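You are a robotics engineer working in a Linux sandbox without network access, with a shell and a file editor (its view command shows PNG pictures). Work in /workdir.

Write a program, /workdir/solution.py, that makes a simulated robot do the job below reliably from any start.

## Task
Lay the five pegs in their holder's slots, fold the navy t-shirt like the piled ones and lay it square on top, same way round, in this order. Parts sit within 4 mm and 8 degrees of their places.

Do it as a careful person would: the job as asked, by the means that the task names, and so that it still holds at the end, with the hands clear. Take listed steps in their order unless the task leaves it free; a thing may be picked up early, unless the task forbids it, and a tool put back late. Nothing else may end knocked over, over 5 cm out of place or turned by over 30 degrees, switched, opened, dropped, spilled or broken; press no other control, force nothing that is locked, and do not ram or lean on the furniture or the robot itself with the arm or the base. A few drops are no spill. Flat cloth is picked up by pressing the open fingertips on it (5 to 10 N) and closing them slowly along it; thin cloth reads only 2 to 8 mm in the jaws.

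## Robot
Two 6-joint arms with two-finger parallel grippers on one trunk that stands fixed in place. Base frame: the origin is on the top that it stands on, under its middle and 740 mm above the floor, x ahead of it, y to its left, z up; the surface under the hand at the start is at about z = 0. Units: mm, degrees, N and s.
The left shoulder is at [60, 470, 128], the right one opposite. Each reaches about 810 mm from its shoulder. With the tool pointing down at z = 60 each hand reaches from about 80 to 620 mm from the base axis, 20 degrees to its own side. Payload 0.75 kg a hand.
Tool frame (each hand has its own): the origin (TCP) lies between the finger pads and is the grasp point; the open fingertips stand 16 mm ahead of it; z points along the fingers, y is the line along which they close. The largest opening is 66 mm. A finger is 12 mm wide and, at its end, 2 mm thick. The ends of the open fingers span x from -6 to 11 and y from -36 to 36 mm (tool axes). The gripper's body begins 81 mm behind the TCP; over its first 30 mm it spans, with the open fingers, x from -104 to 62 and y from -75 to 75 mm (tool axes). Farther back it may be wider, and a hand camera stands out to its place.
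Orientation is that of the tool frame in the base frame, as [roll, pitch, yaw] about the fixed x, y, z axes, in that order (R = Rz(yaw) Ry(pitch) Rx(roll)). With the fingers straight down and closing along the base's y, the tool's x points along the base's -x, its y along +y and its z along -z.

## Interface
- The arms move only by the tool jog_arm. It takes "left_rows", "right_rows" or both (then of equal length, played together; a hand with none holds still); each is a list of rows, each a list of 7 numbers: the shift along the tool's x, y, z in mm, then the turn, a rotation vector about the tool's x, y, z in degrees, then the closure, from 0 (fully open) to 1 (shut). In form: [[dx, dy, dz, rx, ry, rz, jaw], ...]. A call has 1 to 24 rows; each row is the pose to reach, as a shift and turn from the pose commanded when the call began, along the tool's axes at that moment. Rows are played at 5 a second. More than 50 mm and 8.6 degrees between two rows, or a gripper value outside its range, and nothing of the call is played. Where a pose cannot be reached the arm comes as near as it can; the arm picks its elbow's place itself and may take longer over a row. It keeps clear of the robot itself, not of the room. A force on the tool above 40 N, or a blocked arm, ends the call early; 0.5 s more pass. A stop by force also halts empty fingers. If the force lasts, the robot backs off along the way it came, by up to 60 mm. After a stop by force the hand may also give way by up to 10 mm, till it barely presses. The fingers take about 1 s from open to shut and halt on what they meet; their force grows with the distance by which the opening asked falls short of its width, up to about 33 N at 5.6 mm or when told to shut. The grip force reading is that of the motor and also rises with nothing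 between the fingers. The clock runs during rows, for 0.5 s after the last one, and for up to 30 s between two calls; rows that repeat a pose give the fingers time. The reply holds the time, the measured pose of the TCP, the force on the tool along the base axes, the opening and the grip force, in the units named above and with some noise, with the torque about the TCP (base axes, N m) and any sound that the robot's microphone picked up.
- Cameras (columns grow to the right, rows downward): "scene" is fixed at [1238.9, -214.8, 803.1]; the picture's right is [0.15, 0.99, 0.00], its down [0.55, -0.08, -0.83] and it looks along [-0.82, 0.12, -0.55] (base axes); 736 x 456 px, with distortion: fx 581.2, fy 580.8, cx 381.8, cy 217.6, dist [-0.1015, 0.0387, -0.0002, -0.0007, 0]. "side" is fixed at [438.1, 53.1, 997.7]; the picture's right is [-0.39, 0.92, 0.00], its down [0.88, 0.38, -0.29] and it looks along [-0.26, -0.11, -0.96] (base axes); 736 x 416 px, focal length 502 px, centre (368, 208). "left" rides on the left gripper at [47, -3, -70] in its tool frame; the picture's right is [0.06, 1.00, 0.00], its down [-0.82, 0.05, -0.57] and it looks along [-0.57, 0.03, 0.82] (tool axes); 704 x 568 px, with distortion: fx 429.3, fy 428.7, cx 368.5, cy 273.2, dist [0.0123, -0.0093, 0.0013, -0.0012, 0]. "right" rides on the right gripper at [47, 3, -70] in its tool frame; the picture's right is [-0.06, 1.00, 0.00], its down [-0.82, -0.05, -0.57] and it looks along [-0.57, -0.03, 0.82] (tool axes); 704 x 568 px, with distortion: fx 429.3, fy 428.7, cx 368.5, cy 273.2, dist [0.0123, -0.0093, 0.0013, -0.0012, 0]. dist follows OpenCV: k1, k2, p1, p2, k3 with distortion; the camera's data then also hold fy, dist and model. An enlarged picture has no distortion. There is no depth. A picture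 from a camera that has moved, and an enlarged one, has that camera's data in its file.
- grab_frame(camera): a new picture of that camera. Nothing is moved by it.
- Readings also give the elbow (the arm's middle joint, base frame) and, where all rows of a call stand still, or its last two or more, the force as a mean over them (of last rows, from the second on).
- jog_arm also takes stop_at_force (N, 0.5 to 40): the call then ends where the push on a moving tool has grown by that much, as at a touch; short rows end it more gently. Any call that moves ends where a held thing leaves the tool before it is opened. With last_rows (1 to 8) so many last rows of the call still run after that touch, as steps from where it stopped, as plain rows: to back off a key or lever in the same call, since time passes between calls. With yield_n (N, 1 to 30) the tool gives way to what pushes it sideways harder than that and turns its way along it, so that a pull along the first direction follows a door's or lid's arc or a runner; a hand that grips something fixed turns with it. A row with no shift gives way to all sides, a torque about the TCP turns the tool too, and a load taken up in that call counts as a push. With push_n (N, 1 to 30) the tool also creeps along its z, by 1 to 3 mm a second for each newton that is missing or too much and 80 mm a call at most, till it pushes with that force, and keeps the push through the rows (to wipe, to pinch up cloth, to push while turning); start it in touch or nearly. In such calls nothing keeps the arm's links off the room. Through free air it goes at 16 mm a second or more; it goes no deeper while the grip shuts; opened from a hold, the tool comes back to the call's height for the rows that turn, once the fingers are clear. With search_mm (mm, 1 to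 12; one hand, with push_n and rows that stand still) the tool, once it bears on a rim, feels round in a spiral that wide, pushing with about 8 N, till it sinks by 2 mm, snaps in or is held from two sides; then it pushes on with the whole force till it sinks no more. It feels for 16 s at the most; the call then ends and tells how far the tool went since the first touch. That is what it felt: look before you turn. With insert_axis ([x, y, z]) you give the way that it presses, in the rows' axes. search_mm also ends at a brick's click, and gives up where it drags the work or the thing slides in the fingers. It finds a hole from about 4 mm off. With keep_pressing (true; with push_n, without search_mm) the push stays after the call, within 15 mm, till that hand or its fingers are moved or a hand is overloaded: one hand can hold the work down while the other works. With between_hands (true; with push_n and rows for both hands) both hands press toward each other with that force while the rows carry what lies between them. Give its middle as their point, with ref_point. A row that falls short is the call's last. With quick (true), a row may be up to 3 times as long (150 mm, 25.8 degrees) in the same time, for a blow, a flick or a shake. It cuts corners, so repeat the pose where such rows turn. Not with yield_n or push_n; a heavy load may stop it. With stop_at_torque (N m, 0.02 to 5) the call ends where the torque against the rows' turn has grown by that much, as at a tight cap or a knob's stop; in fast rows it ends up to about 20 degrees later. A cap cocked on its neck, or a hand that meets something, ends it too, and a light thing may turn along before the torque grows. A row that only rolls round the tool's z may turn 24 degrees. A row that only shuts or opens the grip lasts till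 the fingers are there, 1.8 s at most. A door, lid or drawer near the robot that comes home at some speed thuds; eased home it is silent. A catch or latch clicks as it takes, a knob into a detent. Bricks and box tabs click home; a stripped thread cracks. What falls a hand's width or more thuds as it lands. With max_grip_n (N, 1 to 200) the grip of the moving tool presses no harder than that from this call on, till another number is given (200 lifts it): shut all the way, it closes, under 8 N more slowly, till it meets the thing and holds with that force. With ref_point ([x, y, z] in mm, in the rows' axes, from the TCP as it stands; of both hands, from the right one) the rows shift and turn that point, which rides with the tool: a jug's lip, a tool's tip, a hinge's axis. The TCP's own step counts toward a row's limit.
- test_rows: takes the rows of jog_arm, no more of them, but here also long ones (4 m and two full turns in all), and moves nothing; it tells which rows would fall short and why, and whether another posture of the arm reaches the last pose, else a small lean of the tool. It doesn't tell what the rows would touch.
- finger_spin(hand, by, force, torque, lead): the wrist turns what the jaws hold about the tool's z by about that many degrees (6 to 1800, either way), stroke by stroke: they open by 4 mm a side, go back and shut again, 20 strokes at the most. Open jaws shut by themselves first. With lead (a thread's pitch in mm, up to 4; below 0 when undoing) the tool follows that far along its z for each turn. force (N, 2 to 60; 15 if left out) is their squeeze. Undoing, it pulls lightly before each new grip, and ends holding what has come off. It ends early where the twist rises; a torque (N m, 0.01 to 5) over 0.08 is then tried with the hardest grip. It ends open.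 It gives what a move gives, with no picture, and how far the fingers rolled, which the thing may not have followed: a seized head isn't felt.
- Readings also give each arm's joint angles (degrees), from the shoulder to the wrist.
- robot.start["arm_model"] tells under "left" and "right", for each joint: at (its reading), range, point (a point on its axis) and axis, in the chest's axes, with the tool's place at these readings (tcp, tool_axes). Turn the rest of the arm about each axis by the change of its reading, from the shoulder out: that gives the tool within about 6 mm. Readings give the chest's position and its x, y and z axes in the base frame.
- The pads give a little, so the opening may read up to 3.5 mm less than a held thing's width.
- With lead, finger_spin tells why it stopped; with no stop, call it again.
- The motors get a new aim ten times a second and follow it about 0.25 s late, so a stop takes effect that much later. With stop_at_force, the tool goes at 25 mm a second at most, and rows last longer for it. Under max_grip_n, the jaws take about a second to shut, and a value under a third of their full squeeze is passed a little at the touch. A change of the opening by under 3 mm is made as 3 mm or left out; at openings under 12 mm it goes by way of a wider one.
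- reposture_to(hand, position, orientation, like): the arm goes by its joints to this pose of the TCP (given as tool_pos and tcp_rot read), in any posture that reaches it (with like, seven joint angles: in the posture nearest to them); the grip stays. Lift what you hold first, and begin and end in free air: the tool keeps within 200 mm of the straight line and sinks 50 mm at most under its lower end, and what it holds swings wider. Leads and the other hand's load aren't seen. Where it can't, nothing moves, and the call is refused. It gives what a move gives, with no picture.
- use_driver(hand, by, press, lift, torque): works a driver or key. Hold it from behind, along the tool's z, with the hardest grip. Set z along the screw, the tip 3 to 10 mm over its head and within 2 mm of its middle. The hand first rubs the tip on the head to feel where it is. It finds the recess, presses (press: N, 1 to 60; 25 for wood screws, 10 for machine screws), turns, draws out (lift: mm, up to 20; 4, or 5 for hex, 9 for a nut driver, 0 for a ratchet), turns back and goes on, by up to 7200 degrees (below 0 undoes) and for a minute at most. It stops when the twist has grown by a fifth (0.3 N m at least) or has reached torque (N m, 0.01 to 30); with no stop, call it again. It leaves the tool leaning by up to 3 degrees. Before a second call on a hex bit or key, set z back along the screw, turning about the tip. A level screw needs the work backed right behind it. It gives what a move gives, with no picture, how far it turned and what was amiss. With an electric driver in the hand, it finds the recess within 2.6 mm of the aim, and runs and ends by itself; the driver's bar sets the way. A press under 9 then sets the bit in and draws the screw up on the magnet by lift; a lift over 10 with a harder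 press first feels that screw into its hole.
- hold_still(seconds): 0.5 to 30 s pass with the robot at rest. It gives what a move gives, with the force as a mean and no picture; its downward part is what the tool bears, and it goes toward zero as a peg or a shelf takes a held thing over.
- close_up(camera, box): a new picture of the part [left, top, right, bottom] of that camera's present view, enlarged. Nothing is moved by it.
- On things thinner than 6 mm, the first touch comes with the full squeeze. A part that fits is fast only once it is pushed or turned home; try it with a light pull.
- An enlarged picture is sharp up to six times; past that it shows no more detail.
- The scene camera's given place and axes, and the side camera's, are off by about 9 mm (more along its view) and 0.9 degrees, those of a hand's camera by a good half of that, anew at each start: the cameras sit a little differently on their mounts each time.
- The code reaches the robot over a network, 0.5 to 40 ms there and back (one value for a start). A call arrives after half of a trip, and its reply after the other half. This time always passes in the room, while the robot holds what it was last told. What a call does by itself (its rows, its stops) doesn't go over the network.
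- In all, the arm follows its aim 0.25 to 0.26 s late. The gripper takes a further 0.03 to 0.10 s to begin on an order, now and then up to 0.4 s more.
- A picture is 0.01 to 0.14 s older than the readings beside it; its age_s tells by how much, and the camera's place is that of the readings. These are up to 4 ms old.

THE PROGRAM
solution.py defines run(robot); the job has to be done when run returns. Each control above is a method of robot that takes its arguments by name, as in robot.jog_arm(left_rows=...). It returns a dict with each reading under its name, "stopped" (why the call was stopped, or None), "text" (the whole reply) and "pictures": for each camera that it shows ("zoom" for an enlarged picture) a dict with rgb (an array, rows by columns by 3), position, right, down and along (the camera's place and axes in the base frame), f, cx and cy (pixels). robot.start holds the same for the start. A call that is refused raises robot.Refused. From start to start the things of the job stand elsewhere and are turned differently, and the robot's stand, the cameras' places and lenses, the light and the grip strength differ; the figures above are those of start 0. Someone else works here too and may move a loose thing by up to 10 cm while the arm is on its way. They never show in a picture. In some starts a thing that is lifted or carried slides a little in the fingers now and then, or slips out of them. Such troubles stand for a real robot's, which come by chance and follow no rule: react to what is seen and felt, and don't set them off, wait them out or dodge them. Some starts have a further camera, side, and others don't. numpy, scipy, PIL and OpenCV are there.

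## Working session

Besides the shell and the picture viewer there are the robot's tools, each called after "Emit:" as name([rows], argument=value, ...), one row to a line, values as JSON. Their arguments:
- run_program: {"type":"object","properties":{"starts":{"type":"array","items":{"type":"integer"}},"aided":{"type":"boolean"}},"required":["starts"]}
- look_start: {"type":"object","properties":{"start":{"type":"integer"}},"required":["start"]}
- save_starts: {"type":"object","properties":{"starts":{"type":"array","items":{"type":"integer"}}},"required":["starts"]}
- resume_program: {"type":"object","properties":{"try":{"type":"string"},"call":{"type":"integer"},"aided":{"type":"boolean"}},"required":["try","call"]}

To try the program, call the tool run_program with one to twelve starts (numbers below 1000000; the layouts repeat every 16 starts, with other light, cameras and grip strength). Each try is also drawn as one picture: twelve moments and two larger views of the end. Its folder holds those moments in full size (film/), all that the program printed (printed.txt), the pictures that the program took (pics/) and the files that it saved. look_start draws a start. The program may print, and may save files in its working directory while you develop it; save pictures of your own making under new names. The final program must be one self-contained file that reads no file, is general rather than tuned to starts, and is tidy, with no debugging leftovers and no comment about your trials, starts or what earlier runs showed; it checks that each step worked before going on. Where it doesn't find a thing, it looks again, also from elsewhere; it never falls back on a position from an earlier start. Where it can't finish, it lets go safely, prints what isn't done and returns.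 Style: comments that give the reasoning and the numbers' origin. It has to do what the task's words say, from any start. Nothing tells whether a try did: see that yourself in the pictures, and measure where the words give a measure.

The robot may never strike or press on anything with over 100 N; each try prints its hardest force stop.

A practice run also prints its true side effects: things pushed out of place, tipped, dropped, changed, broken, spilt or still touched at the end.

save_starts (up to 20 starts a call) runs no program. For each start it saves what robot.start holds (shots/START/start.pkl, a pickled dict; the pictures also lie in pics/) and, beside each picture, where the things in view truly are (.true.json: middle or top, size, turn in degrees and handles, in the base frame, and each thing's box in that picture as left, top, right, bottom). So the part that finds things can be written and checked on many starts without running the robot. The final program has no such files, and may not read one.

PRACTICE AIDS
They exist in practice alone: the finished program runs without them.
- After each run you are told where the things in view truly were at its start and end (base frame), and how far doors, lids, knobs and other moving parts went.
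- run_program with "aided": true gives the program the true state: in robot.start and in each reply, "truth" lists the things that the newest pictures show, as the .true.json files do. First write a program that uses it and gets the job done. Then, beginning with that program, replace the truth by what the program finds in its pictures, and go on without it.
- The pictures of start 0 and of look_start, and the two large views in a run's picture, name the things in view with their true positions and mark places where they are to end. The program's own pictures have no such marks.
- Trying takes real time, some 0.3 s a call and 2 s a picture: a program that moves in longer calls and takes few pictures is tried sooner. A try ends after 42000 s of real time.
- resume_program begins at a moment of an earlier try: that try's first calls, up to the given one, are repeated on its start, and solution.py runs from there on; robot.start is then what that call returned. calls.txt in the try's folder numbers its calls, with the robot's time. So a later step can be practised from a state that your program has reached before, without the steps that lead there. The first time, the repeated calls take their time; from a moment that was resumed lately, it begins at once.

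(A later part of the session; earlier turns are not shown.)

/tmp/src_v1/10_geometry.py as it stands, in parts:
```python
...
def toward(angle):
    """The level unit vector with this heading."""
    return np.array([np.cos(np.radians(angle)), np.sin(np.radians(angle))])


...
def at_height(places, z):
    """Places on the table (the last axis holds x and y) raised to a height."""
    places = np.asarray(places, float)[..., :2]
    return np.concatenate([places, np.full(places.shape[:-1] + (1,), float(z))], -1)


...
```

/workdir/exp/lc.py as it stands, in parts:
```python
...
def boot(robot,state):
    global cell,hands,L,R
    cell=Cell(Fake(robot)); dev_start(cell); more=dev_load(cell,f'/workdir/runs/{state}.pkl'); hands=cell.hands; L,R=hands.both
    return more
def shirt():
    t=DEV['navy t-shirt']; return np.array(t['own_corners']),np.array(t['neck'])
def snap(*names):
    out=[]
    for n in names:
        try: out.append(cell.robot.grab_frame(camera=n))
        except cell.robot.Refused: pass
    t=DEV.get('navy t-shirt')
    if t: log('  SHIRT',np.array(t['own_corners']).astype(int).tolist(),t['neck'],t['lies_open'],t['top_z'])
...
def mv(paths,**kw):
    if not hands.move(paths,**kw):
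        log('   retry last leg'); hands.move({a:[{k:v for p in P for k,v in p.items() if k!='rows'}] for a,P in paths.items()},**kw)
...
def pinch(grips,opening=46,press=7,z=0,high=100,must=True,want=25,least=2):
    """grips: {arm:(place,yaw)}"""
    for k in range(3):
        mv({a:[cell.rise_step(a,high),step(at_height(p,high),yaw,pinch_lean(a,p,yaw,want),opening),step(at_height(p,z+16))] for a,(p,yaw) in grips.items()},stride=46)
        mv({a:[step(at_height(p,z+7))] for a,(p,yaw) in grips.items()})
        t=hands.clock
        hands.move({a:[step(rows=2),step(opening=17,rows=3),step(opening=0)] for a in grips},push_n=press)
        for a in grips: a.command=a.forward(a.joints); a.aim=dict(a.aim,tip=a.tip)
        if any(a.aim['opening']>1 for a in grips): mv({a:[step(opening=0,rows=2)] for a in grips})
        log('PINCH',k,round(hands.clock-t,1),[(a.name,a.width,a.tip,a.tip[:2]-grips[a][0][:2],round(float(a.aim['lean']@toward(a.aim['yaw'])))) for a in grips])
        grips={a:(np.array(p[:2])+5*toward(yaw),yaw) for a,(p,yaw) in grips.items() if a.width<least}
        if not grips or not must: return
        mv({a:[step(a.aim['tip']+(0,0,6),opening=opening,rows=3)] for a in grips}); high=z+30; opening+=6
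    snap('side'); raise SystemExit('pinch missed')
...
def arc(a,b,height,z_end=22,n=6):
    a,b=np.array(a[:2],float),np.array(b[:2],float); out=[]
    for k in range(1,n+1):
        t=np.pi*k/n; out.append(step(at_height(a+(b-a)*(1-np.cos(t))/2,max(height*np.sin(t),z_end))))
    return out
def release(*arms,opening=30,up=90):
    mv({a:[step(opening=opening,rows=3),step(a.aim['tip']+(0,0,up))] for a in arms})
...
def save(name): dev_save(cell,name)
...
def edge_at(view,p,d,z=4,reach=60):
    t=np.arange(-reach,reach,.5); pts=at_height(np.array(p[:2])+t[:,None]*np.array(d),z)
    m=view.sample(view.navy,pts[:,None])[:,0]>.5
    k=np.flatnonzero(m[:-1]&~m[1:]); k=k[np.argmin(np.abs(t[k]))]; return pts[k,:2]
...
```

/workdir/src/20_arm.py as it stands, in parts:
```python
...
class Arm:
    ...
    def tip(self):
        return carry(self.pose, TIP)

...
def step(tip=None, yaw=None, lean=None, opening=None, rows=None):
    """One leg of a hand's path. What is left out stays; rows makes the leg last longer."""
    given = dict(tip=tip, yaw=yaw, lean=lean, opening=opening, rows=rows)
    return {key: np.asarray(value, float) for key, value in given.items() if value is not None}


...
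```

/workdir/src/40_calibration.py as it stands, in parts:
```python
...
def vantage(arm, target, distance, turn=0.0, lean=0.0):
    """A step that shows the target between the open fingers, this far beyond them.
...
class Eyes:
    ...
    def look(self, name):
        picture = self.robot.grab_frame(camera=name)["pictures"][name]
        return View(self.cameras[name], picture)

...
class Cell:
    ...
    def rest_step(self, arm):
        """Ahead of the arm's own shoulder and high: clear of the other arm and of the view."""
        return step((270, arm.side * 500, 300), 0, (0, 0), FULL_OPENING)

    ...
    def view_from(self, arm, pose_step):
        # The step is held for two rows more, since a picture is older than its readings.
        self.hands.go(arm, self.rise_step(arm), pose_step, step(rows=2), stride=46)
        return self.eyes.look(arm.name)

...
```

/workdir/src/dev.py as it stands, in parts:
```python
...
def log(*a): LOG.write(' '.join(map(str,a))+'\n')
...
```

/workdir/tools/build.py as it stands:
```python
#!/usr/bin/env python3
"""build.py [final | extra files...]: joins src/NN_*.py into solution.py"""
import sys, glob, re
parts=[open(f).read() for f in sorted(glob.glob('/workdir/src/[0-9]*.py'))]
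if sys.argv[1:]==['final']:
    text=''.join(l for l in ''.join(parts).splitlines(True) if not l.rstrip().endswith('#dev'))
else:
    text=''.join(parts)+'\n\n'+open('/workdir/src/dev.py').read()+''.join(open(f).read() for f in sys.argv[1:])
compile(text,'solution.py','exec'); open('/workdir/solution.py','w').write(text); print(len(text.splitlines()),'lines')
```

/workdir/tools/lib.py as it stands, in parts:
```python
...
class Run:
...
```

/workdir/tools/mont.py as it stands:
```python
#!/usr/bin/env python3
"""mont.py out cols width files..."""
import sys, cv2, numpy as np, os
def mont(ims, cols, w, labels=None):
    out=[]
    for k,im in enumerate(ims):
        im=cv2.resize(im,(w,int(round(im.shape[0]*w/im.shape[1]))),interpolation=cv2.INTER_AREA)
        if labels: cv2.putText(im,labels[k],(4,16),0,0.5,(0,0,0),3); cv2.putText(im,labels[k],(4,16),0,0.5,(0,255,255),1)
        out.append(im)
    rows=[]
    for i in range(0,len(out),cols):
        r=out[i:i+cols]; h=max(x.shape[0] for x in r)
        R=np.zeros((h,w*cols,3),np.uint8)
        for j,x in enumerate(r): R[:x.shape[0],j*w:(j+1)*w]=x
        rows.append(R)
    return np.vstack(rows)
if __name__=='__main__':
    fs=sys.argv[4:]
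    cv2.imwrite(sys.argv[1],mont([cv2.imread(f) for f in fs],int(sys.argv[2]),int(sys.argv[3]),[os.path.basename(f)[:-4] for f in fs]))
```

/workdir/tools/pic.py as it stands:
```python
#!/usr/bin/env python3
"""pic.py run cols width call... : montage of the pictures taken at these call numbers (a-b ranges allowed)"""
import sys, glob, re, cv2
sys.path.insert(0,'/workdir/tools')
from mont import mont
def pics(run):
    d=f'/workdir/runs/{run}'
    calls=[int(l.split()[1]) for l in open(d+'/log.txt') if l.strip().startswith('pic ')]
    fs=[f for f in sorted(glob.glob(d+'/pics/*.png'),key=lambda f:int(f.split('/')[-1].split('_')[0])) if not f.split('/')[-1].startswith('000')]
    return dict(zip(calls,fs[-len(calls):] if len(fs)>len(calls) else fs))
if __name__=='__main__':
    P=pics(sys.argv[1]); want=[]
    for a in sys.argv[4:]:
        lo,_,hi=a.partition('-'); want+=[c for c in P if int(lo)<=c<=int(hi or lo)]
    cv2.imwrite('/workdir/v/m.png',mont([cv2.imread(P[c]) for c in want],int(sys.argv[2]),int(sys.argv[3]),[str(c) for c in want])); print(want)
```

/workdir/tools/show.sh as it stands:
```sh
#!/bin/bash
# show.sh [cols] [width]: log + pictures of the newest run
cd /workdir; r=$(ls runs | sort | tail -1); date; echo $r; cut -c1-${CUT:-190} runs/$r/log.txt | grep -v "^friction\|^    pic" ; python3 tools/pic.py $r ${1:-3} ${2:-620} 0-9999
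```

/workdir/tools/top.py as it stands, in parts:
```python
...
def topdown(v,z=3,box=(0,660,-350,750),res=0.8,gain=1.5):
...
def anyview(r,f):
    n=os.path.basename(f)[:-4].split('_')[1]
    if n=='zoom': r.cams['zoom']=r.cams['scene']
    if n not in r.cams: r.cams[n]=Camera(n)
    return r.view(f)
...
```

View /workdir/v/a.png

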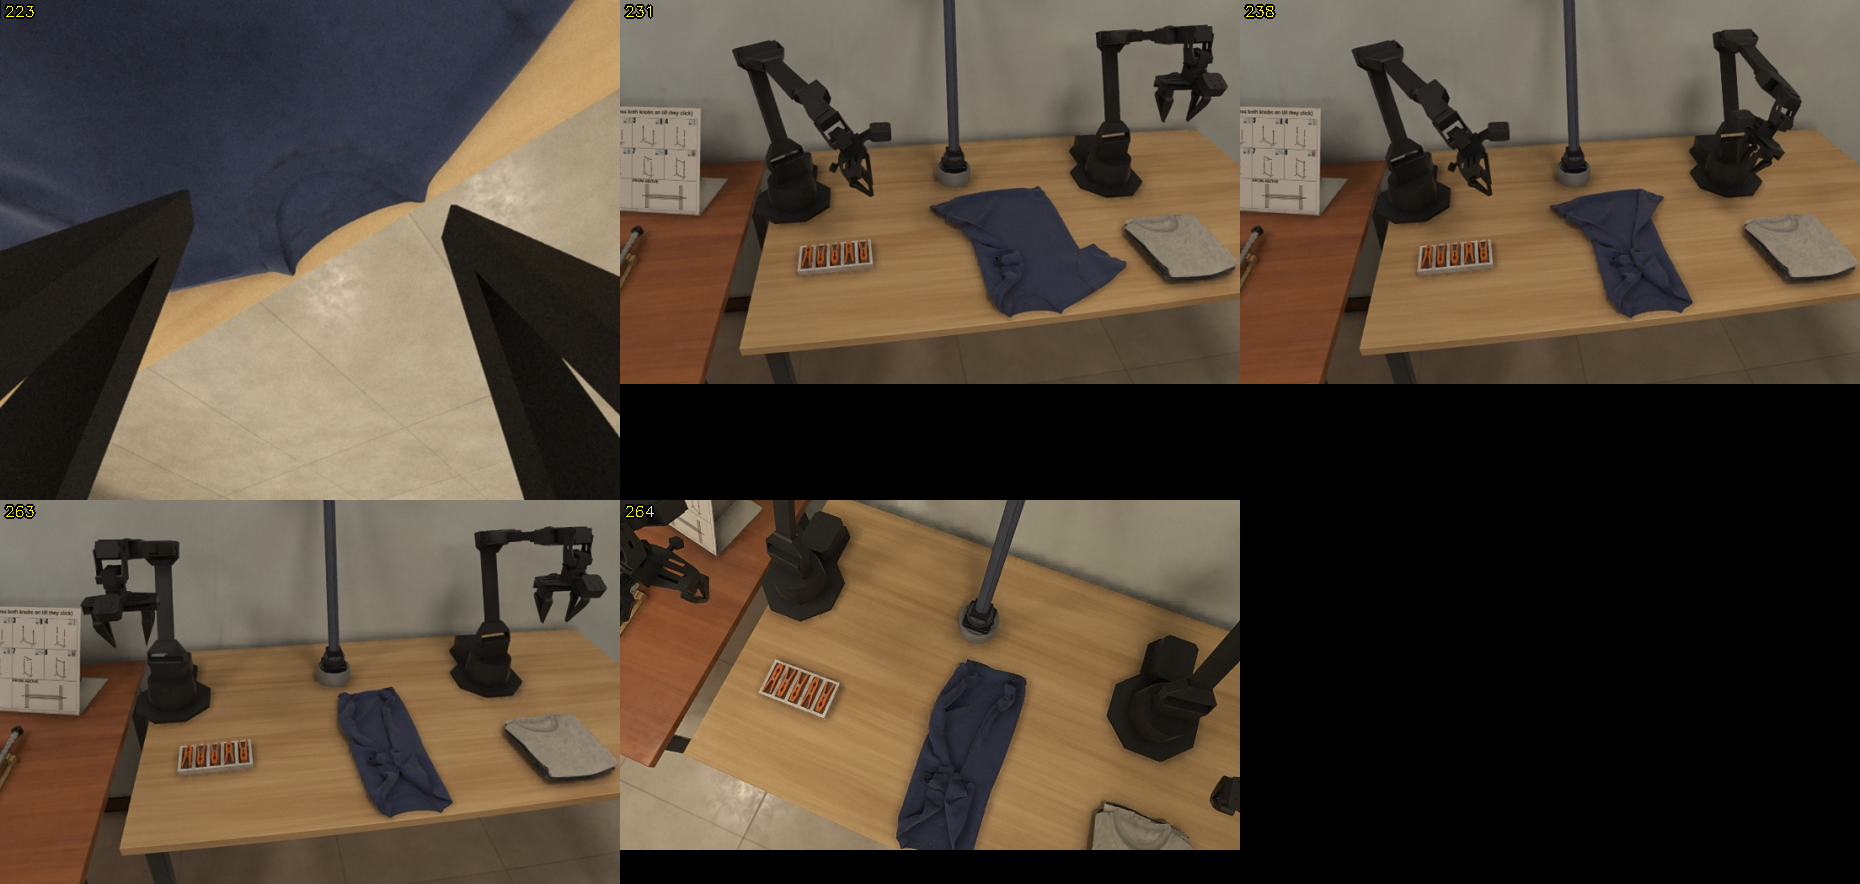

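View /workdir/v/m.png

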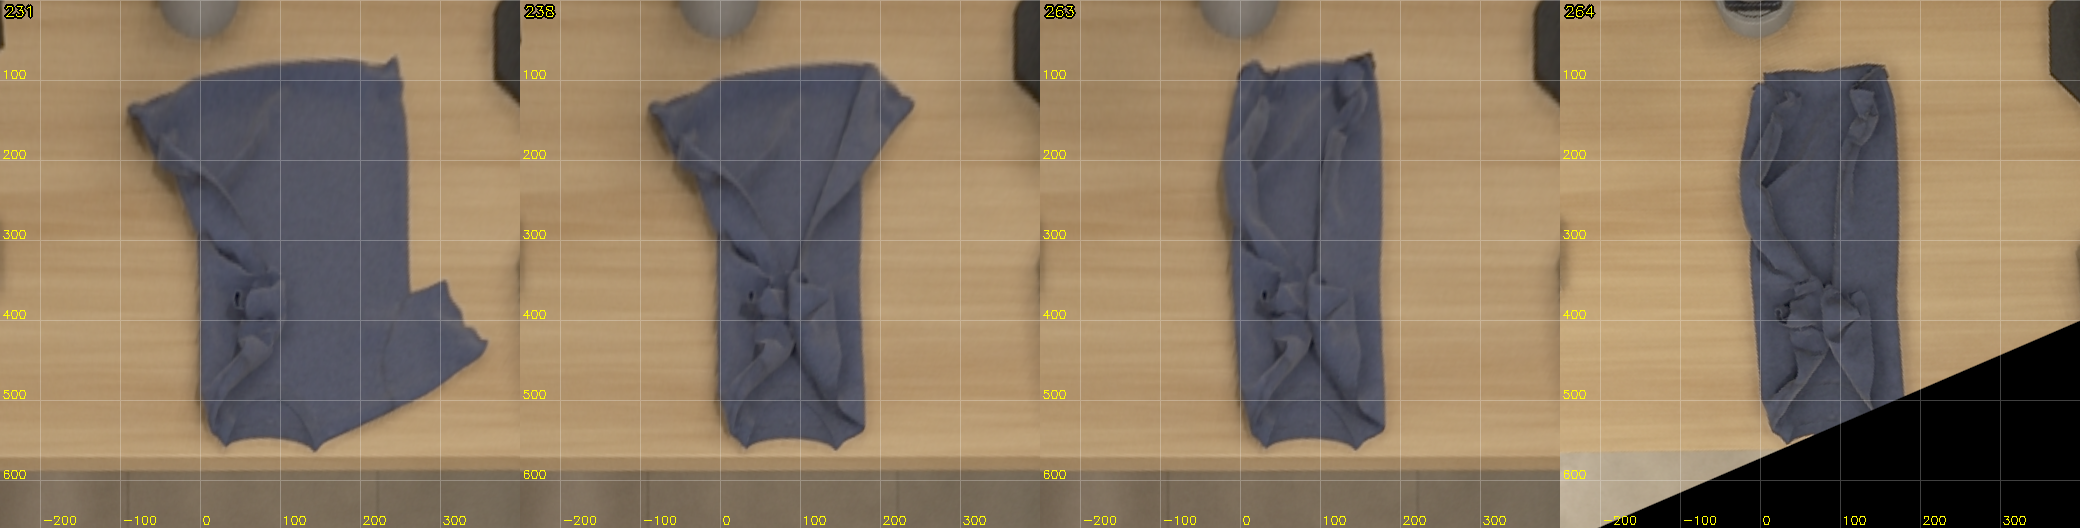

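```bash
cd /workdir && python3 - <<'EOF'
import sys,cv2,numpy as np
sys.path.insert(0,'tools')
from pic import pics
from mont import mont
def g(im,lo,hi): return (255*np.clip((im.astype(float)-lo)/(hi-lo),0,1)).astype('u1')
P=pics('027_start0'); a=cv2.imread(P[223])[120:340,260:540]
P2=pics('025_start0'); b=cv2.imread(P2[205])[80:200,390:580]; c=cv2.imread(P2[211])[320:420,400:600]
P3=pics('021_start0'); d=cv2.imread(P3[194])[200:350,470:660]; e=cv2.imread(P3[197])[220:360,380:540]
f=cv2.imread(P2[206])[170:330,400:600]
ims=[cv2.resize(g(x,10,110),None,fx=660/x.shape[1],fy=660/x.shape[1],interpolation=cv2.INTER_CUBIC) for x in(a,b,c,d,e,f)]
cv2.imwrite('v/m.png',mont(ims,3,660,list('abcdef')))
EOF
```

```text
(no output)
```

View /workdir/v/m.png

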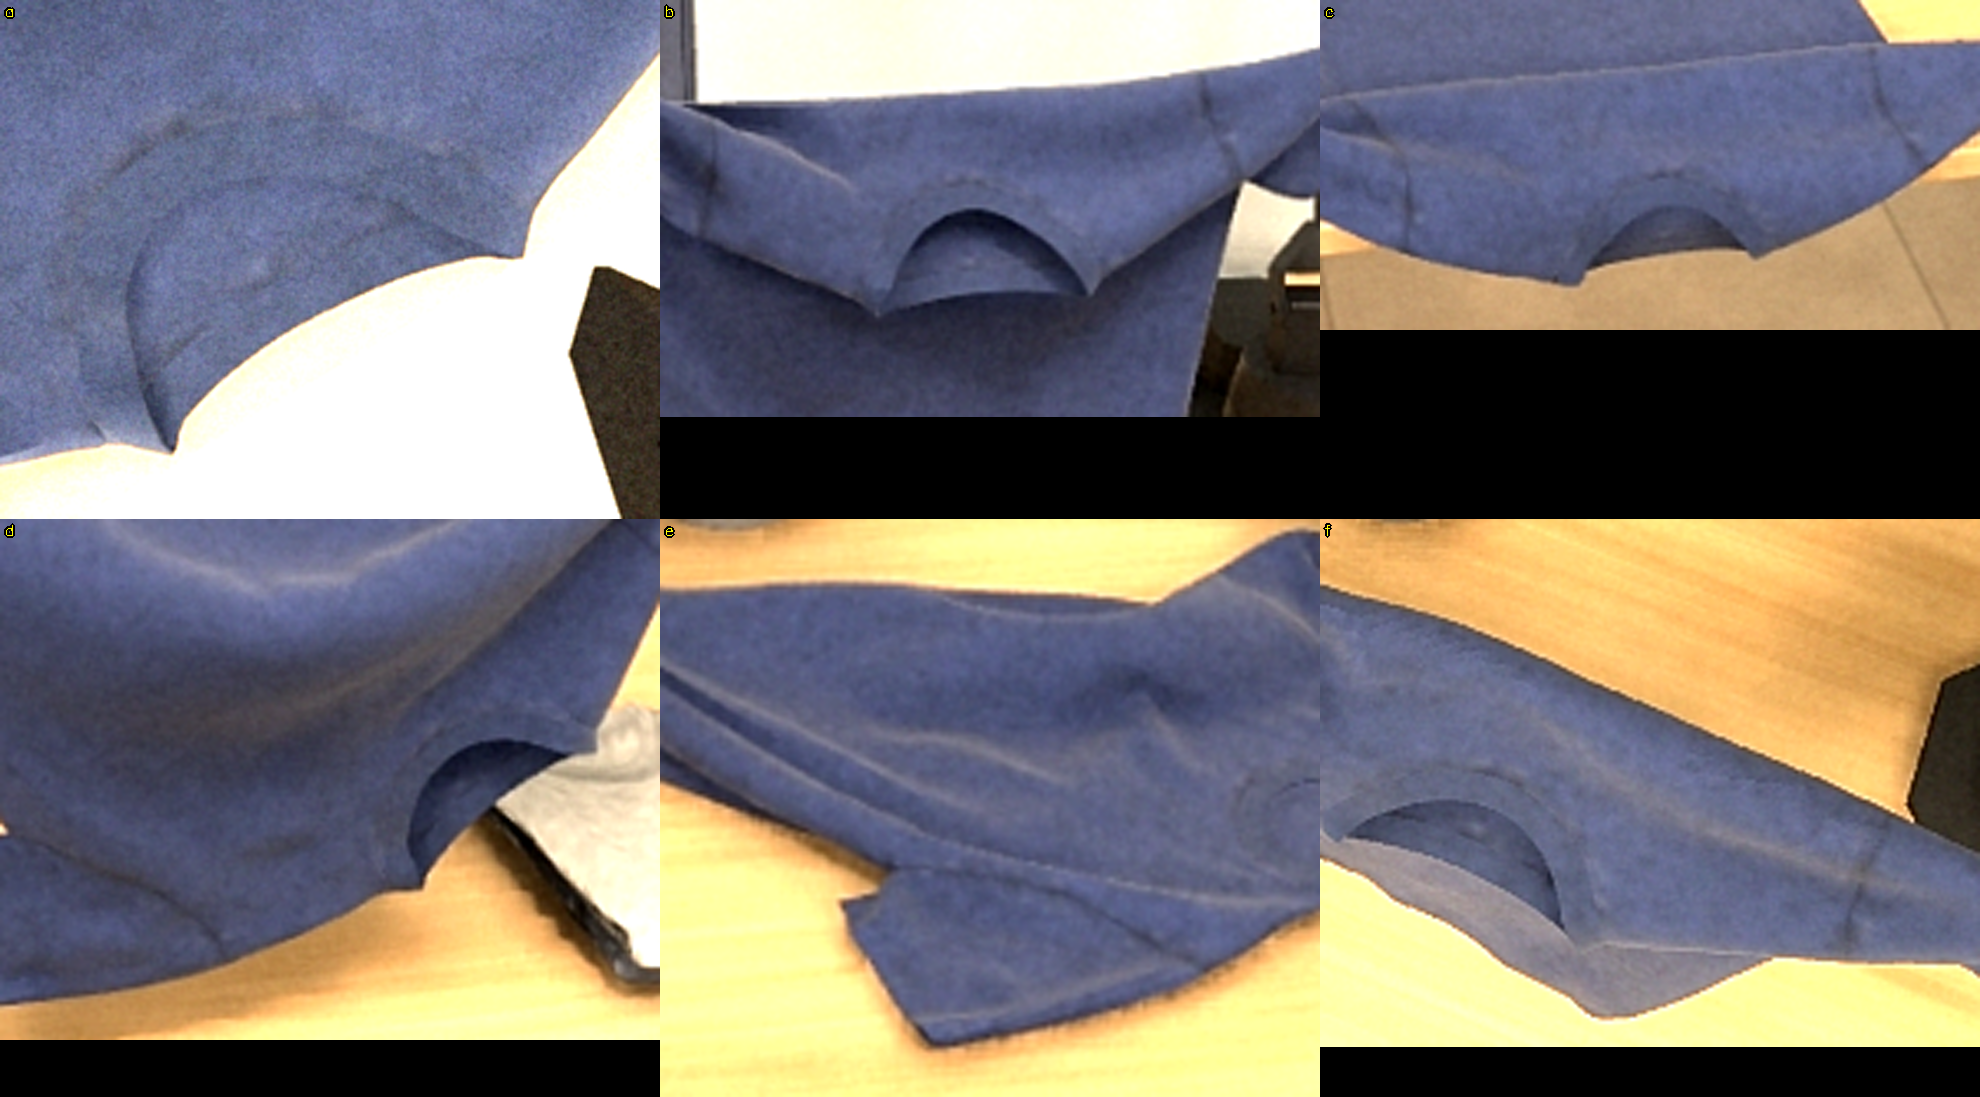

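```bash
cd /workdir
cat > exp/e13.py <<'EOF'
def fold(arm,edge,way,line,yaw,bite,out,**kw):
    """edge: point on the cloth's edge; way: +1 folds toward +y; line: y of the fold; bite: inner finger from the edge; out: outer finger beyond the edge"""
    op=bite+out; p=np.array(edge,float)+(0,way*(bite-out)/2)-(8*toward(yaw))
    pinch({arm:(p,yaw)},high=60,opening=op,least=.8,**kw); a=arm.tip[:2]; cell.eyes.look(arm.name)
    inner=a[1]+way*op/2; q=np.array((edge[0],2*(line-8*way)-inner)); r=abs(line-inner)
    mv({arm:arc(a,q,.8*r,12)},stride=25); log('FOLD',a,q,arm.tip,arm.width)
    mv({arm:[step(opening=30,rows=2),step(at_height(q+(0,way*(bite+10)),14),rows=3),step(at_height(q+(0,way*(bite+10)),70))]})
def main(robot):
    boot(robot,'026_start0/s2')
    fold(R,(125,-86),1,-19,180,26,10)
    mv({R:[step((300,-250,150),60)]},stride=48)
    fold(L,(115,254),-1,187,-180,26,10)
    mv({L:[step((250,400,150),-60)]},stride=48); snap('scene','side')
    fold(R,(395,-156),1,-23,0,50,-8)
    mv({R:[step((250,-250,150))]},stride=48)
    fold(L,(390,328),-1,191,0,30,10)
    mv({a:[cell.rest_step(a)] for a in(L,R)},stride=48)
    snap('scene','side'); save('s1')
EOF
python3 - <<'EOF'
s=open('/workdir/exp/lc.py').read()
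s=s.replace("step(opening=17,rows=3),step(opening=0)]","step(opening=16,rows=int(np.ceil((opening-16)/10.5))),step(opening=0)]")
open('/workdir/exp/lc.py','w').write(s)
EOF
python3 tools/build.py exp/lc.py exp/e13.py
cat > tools/see.sh <<'EOF'
#!/bin/bash
# see.sh state [box] : short log; hand pictures + top-down maps of the fixed cameras of the newest run -> v/m.png
cd /workdir; r=${RUN:-$(ls runs | sort | tail -1)}; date; echo $r; grep -v "^friction\|^    pic\|^    t=" runs/$r/log.txt | cut -c1-${CUT:-190}; grep '!!' runs/$r/log.txt | cut -c1-230; grep "^    t=" runs/$r/log.txt | tail -1 | cut -c1-40
python3 - "$r" "$1" "${2:-0,660,-250,400}" <<'PY'
import sys; sys.path.insert(0,'/workdir/tools'); A=sys.argv[1:]; sys.argv=sys.argv[:1]
from top import *
run,state,box=A; box=[int(x) for x in box.split(',')]
r=Run(run,state) if '/' not in state else Run(*state.split('/')); P=pics(run); ims=[]; W=int(os.environ.get('W',480))
for c,f in P.items():
    if ('scene' in f or 'side' in f) and str(c) not in os.environ.get('RAW','').split(): ims.append(topdown(anyview(r,f),float(os.environ.get('Z',6)),box,W/(box[3]-box[2]),1.8))
    else: ims.append((255*(cv2.imread(f)/255.)**.65).astype('u1'))
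cv2.imwrite('/workdir/v/m.png',mont(ims,min(len(ims),1920//W),W,[str(c) for c in P]))
PY
EOF
chmod +x tools/see.sh
```

```text
1518 lines
```

Emit:
resume_program(try="026_start0", call=221, aided=true)

```text
start 0: the program ran to its end; ended at 449 s after 34 calls; force stops 0; side effects: none; picture: runs/028_start0/film.png
truly, at the start (base frame, mm): peg holder middle [325.0, -342.0, 8.0], turned -177.0 degrees; line peg middle [430.0, 59.0, 8.0], turned 112.0 degrees; line peg middle [368.0, -62.0, 8.0], turned 111.0 degrees; line peg middle [438.0, -167.0, 8.0], turned -122.0 degrees; line peg middle [212.0, 54.0, 8.0], turned -133.0 degrees; line peg middle [240.0, -16.0, 8.0], turned 10.0 degrees; navy t-shirt middle [371.0, 252.0, 26.0], its own corners (two of the hem, then the upper outer ends) [[427.0, 272.0, 6.0], [398.0, 227.0, 2.0], [363.0, 286.0, 1.0], [363.0, 106.0, 7.0]], the middle of its top edge [329.0, 216.0, 2.0], 20% lying open
truly, at the end (base frame, mm): peg holder middle [322.0, -343.0, 8.0], turned -178.0 degrees; line peg middle [319.0, -274.0, 14.0], turned 1.0 degrees; line peg middle [322.0, -377.0, 14.0], turned 2.0 degrees; line peg middle [324.0, -408.0, 14.0], turned 179.0 degrees; line peg middle [322.0, -309.0, 14.0], turned -178.0 degrees; line peg middle [321.0, -344.0, 14.0], turned 2.0 degrees; navy t-shirt middle [321.0, 87.0, 7.0], its own corners (two of the hem, then the upper outer ends) [[101.0, 221.0, 16.0], [97.0, 28.0, 35.0], [420.0, 76.0, 26.0], [405.0, 106.0, 22.0]], the middle of its top edge [540.0, 92.0, 2.0], 61% lying open; piled t-shirt middle [412.0, 508.0, 31.0], turned 94.0 degrees; piled t-shirt middle [399.0, 513.0, 10.0], turned 91.0 degrees
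```

```bash
cd /workdir && tools/see.sh 026_start0/s2
```

```text
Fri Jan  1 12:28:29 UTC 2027
028_start0
PINCH 0 2.4 [('right', 2.4, array([129. , -72.4,   3. ]), array([-4. ,  5.6]), 24)]
FOLD [129.  -72.4] [125.    0.4] [121.5   1.7  10.3] 2.4
PINCH 0 2.9 [('left', 2.4, array([121.9, 244.2,   4.7]), array([-1.1, -1.8]), 24)]
FOLD [121.9 244.2] [115.  163.8] [115.8 166.3   9.8] 2.4
  SHIRT [[101, 170, 45], [94, 27, 30], [413, -159, 1], [412, 344, 1]] [541.0, 90.0, 2.0] 0.79 46.0
PINCH 0 7.2 [('right', 3.8, array([ 389.7, -117.6,    5.6]), array([2.7, 9.4]), 24)]
FOLD [ 389.7 -117.6] [395.   34.6] [395.   37.1  12.6] 3.8
PINCH 0 7.4 [('left', 2.4, array([387.6, 317.9,   5.4]), array([ 5.6, -0.1]), 24)]
FOLD [387.6 317.9] [390.  100.1] [393.6 100.3  10. ] 2.4
  SHIRT [[101, 221, 16], [97, 28, 35], [420, 76, 26], [405, 106, 22]] [540.0, 92.0, 2.0] 0.61 41.0
SAVED s1 after call 255
    t=448.7 w=293 #253 n=11 r tip=[ 274.
```

View /workdir/v/m.png

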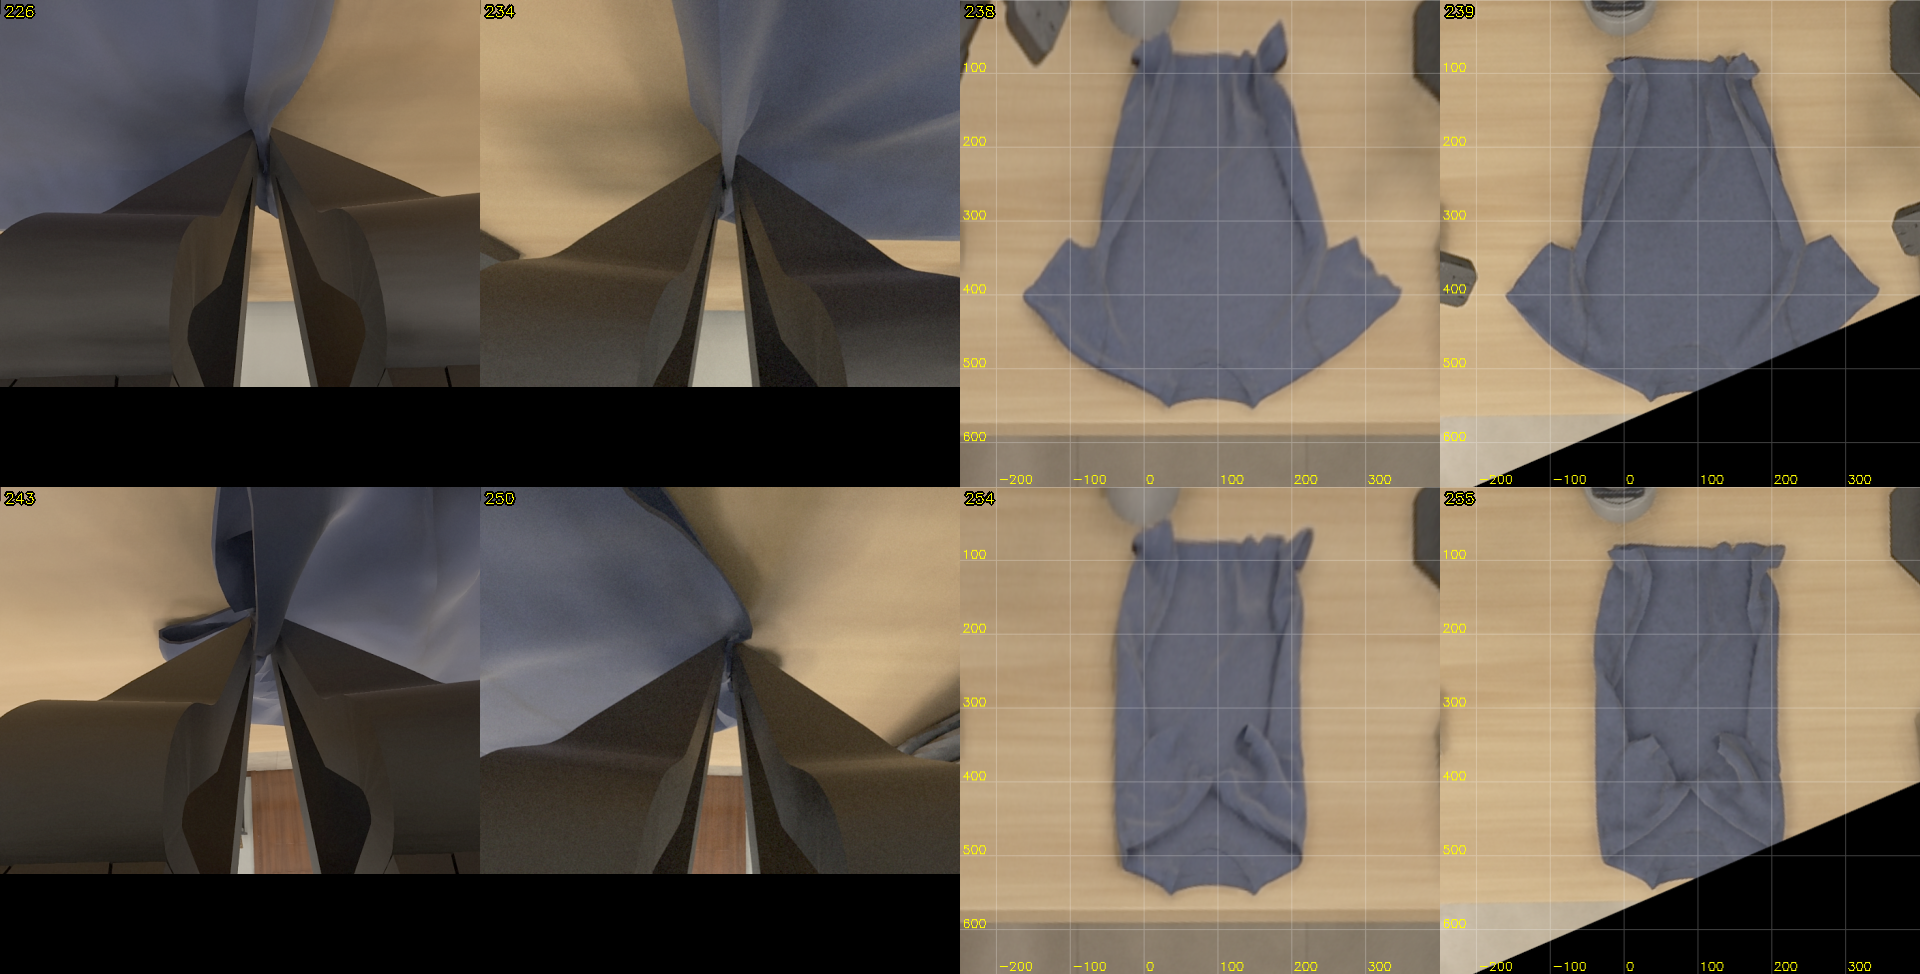

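```bash
cd /workdir
cat > exp/e14.py <<'EOF'
def fold(arm,edge,way,q,yaw,bite,out,height,**kw):
    op=bite+out; p=np.array(edge[:2],float)+(0,way*(bite-out)/2)-(6*toward(yaw))
    pinch({arm:(p,yaw)},high=60,opening=op,least=.8,**kw); a=arm.tip[:2]; q=np.array(q,float)
    mv({arm:arc(a,q,height,14)},stride=28); log('FOLD',a,q,arm.tip,arm.width)
    mv({arm:[step(opening=30,rows=2),step(at_height(q+(0,way*(bite+10)),14),rows=3),step(at_height(q+(0,way*(bite+10)),70))]})
def main(robot):
    boot(robot,'026_start0/s2')
    fold(R,(400,-158),1,(398,95),0,32,8,95)
    mv({R:[step((250,-250,150),120)]},stride=48)
    fold(L,(395,332),-1,(395,70),0,32,8,95)
    mv({L:[step((250,400,150),-120)]},stride=48); snap('scene','side'); save('s0')
    C,_=shirt()
    fold(R,C[1]+(8,0,0),1,(100,52),180,26,10,65)
    mv({R:[step((300,-250,150),60)]},stride=48)
    fold(L,C[0]+(8,0,0),-1,(95,116),-180,26,10,65)
    mv({L:[step((250,400,150),-60)]},stride=48); snap('scene','side'); save('s1')
EOF
python3 tools/build.py exp/lc.py exp/e14.py
```

```text
1516 lines
```

Emit:
resume_program(try="026_start0", call=221, aided=true)

```text
start 0: the program ran to its end; ended at 442 s after 32 calls; force stops 0; side effects: none; picture: runs/029_start0/film.png
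truly, at the start (base frame, mm): peg holder middle [325.0, -342.0, 8.0], turned -177.0 degrees; line peg middle [430.0, 59.0, 8.0], turned 112.0 degrees; line peg middle [368.0, -62.0, 8.0], turned 111.0 degrees; line peg middle [438.0, -167.0, 8.0], turned -122.0 degrees; line peg middle [212.0, 54.0, 8.0], turned -133.0 degrees; line peg middle [240.0, -16.0, 8.0], turned 10.0 degrees; navy t-shirt middle [371.0, 252.0, 26.0], its own corners (two of the hem, then the upper outer ends) [[427.0, 272.0, 6.0], [398.0, 227.0, 2.0], [363.0, 286.0, 1.0], [363.0, 106.0, 7.0]], the middle of its top edge [329.0, 216.0, 2.0], 20% lying open
truly, at the end (base frame, mm): peg holder middle [322.0, -343.0, 8.0], turned -178.0 degrees; line peg middle [319.0, -274.0, 14.0], turned 1.0 degrees; line peg middle [322.0, -377.0, 14.0], turned 2.0 degrees; line peg middle [324.0, -408.0, 14.0], turned 179.0 degrees; line peg middle [322.0, -309.0, 14.0], turned -178.0 degrees; line peg middle [321.0, -344.0, 14.0], turned 2.0 degrees; navy t-shirt middle [319.0, 75.0, 9.0], its own corners (two of the hem, then the upper outer ends) [[88.0, 111.0, 24.0], [69.0, 61.0, 19.0], [386.0, 59.0, 11.0], [391.0, 113.0, 35.0]], the middle of its top edge [539.0, 63.0, 2.0], 50% lying open; piled t-shirt middle [412.0, 508.0, 31.0], turned 94.0 degrees; piled t-shirt middle [399.0, 513.0, 10.0], turned 91.0 degrees
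```

```bash
cd /workdir && tools/see.sh 026_start0/s2 0,620,-150,330
```

```text
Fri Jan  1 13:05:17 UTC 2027
029_start0
PINCH 0 2.5 [('right', 2.4, array([ 397.2, -136.5,    5.2]), array([3.2, 9.5]), 24)]
FOLD [ 397.2 -136.5] [398.  95.] [399.3  93.1   9.5] 2.4
PINCH 0 2.7 [('left', 1.8, array([393. , 313.7,   5.2]), array([ 4. , -6.3]), 24)]
FOLD [393.  313.7] [395.  70.] [399.3  73.7  11.1] 1.8
  SHIRT [[145, 251, 3], [134, -87, 4], [400, 56, 10], [403, 109, 38]] [550.0, 69.0, 2.0] 0.55 41.0
SAVED s0 after call 235
PINCH 0 2.3 [('right', 2.1, array([148.2, -75.3,   3. ]), array([0.2, 3.7]), 24)]
FOLD [148.2 -75.3] [100.  52.] [92.9 52.5 11.6] 2.1
PINCH 0 1.9 [('left', 0.0, array([159.1, 241.5,   4.4]), array([ 0.1, -1.5]), 24)]
PINCH 1 2.8 [('left', 2.1, array([153. , 240.1,   4.8]), array([-1. , -2.9]), 24)]
FOLD [153.  240.1] [ 95. 116.] [ 95.4 119.4   9.8] 1.8
  SHIRT [[88, 111, 24], [69, 61, 19], [386, 59, 11], [391, 113, 35]] [539.0, 63.0, 2.0] 0.5 40.0
SAVED s1 after call 253
    t=441.4 w=364 #251 n=17 l tip=[248.9
```

View /workdir/v/m.png

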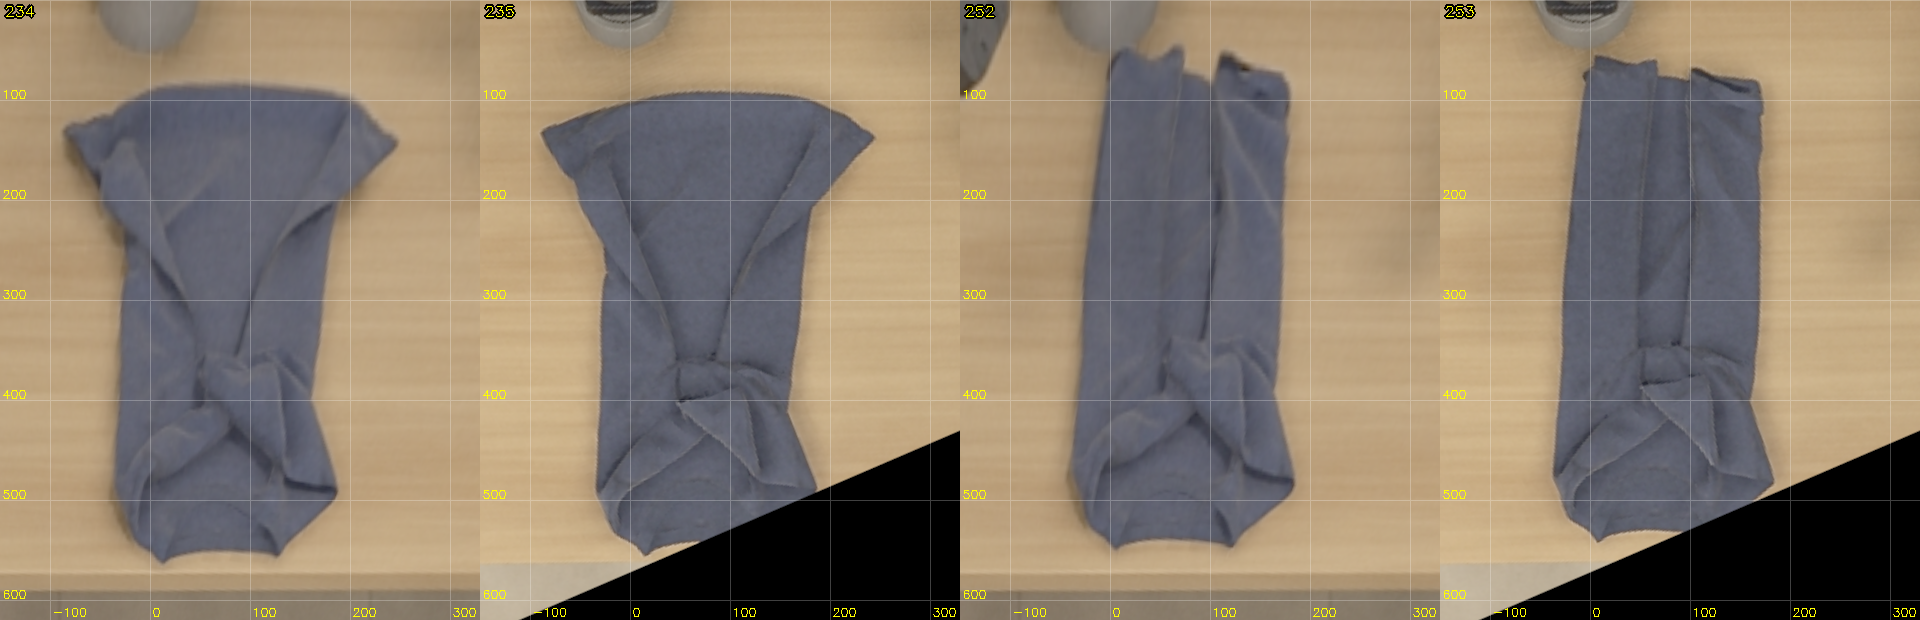

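```bash
cd /workdir
cat > exp/e15.py <<'EOF'
def main(robot):
    boot(robot,'029_start0/s1')
    pinch({L:((112,156),-90),R:((110,10),90)},opening=44,high=80,want=32)
    mv({a:arc(a.tip,(492,y),150,22,8) for a,y in((L,L.tip[1]-10),(R,R.tip[1]-14))},stride=35); log('W',L.width,R.width)
    release(L,R,opening=40); mv({R:[cell.rest_step(R)],L:[step((300,350,200))]},stride=48)
    snap('scene','side'); save('s1')
    v=cell.eyes.look('side' if 0 else 'scene'); e=edge_at(v,(310,68),(-1,0),z=14); log('EDGE',e)
    pinch({L:((e[0]+15,68),-90)},opening=52,high=70,want=0,z=4,least=1); cell.eyes.look('left'); save('s2')
    mv({L:[step((380,68,130)),step((470,68,270)),step((400,200,310)),step((250,497,300),-86),step(rows=3)]},stride=35)
    snap('scene','side'); log('W',L.width); save('s3')
    mv({L:[step((290,499,262)),step((420,508,165)),step((528,516,58))]},stride=25)
    snap('scene'); release(L,opening=40); mv({L:[step((250,300,300))]},stride=48); snap('scene')
    cell.view_from(L,vantage(L,(412,508),300)); save('s4')
EOF
python3 tools/build.py exp/lc.py exp/e15.py
```

```text
1513 lines
```

Emit:
resume_program(try="029_start0", call=253, aided=true)

```text
start 0: the program ran to its end; ended at 493 s after 24 calls; force stops 0; side effects: none; picture: runs/030_start0/film.png
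truly, at the start (base frame, mm): peg holder middle [325.0, -342.0, 8.0], turned -177.0 degrees; line peg middle [430.0, 59.0, 8.0], turned 112.0 degrees; line peg middle [368.0, -62.0, 8.0], turned 111.0 degrees; line peg middle [438.0, -167.0, 8.0], turned -122.0 degrees; line peg middle [212.0, 54.0, 8.0], turned -133.0 degrees; line peg middle [240.0, -16.0, 8.0], turned 10.0 degrees; navy t-shirt middle [371.0, 252.0, 26.0], its own corners (two of the hem, then the upper outer ends) [[427.0, 272.0, 6.0], [398.0, 227.0, 2.0], [363.0, 286.0, 1.0], [363.0, 106.0, 7.0]], the middle of its top edge [329.0, 216.0, 2.0], 20% lying open
truly, at the end (base frame, mm): peg holder middle [322.0, -343.0, 8.0], turned -178.0 degrees; line peg middle [319.0, -274.0, 14.0], turned 1.0 degrees; line peg middle [322.0, -377.0, 14.0], turned 2.0 degrees; line peg middle [324.0, -408.0, 14.0], turned 179.0 degrees; line peg middle [322.0, -309.0, 14.0], turned -178.0 degrees; line peg middle [321.0, -344.0, 14.0], turned 2.0 degrees; navy t-shirt middle [428.0, 516.0, 61.0], its own corners (two of the hem, then the upper outer ends) [[283.0, 578.0, 39.0], [336.0, 491.0, 52.0], [432.0, 522.0, 49.0], [392.0, 563.0, 68.0]], the middle of its top edge [344.0, 459.0, 61.0], 24% lying open; piled t-shirt middle [412.0, 508.0, 31.0], turned 94.0 degrees; piled t-shirt middle [399.0, 513.0, 10.0], turned 91.0 degrees
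```

```bash
cd /workdir && tools/show.sh 3 640 | grep -v "^    t="
```

```text
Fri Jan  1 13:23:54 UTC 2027
030_start0
PINCH 0 7.5 [('left', 6.3, array([115.4, 153.5,   6.6]), array([ 3.4, -2.5]), 32), ('right', 5.6, array([102.1,  21.6,   5.7]), array([-7.9, 11.6]), 32)]
W 5.9 3.5
  SHIRT [[546, 89, 4], [510, 53, 53], [377, 64, 17], [412, 114, 18]] [522.0, 61.0, 2.0] 0.25 53.0
SAVED s1 after call 261
EDGE [305.5  68. ]
PINCH 0 7.6 [('left', 6.3, array([323.7,  63.9,   5.5]), array([ 3.2, -4.1]), 0)]
SAVED s2 after call 266
  SHIRT [[262, 572, 38], [289, 499, 57], [274, 516, 211], [239, 533, 158]] [282.0, 486.0, 85.0] 0.11 318.0
W 3.5
SAVED s3 after call 270
  SHIRT [[283, 578, 39], [338, 491, 53], [432, 522, 49], [392, 562, 68]] [346.0, 460.0, 63.0] 0.23 96.0
  SHIRT [[283, 578, 39], [336, 491, 52], [432, 522, 49], [392, 563, 68]] [344.0, 459.0, 61.0] 0.24 96.0
SAVED s4 after call 277
[260, 261, 262, 266, 269, 270, 272, 275, 277]
```

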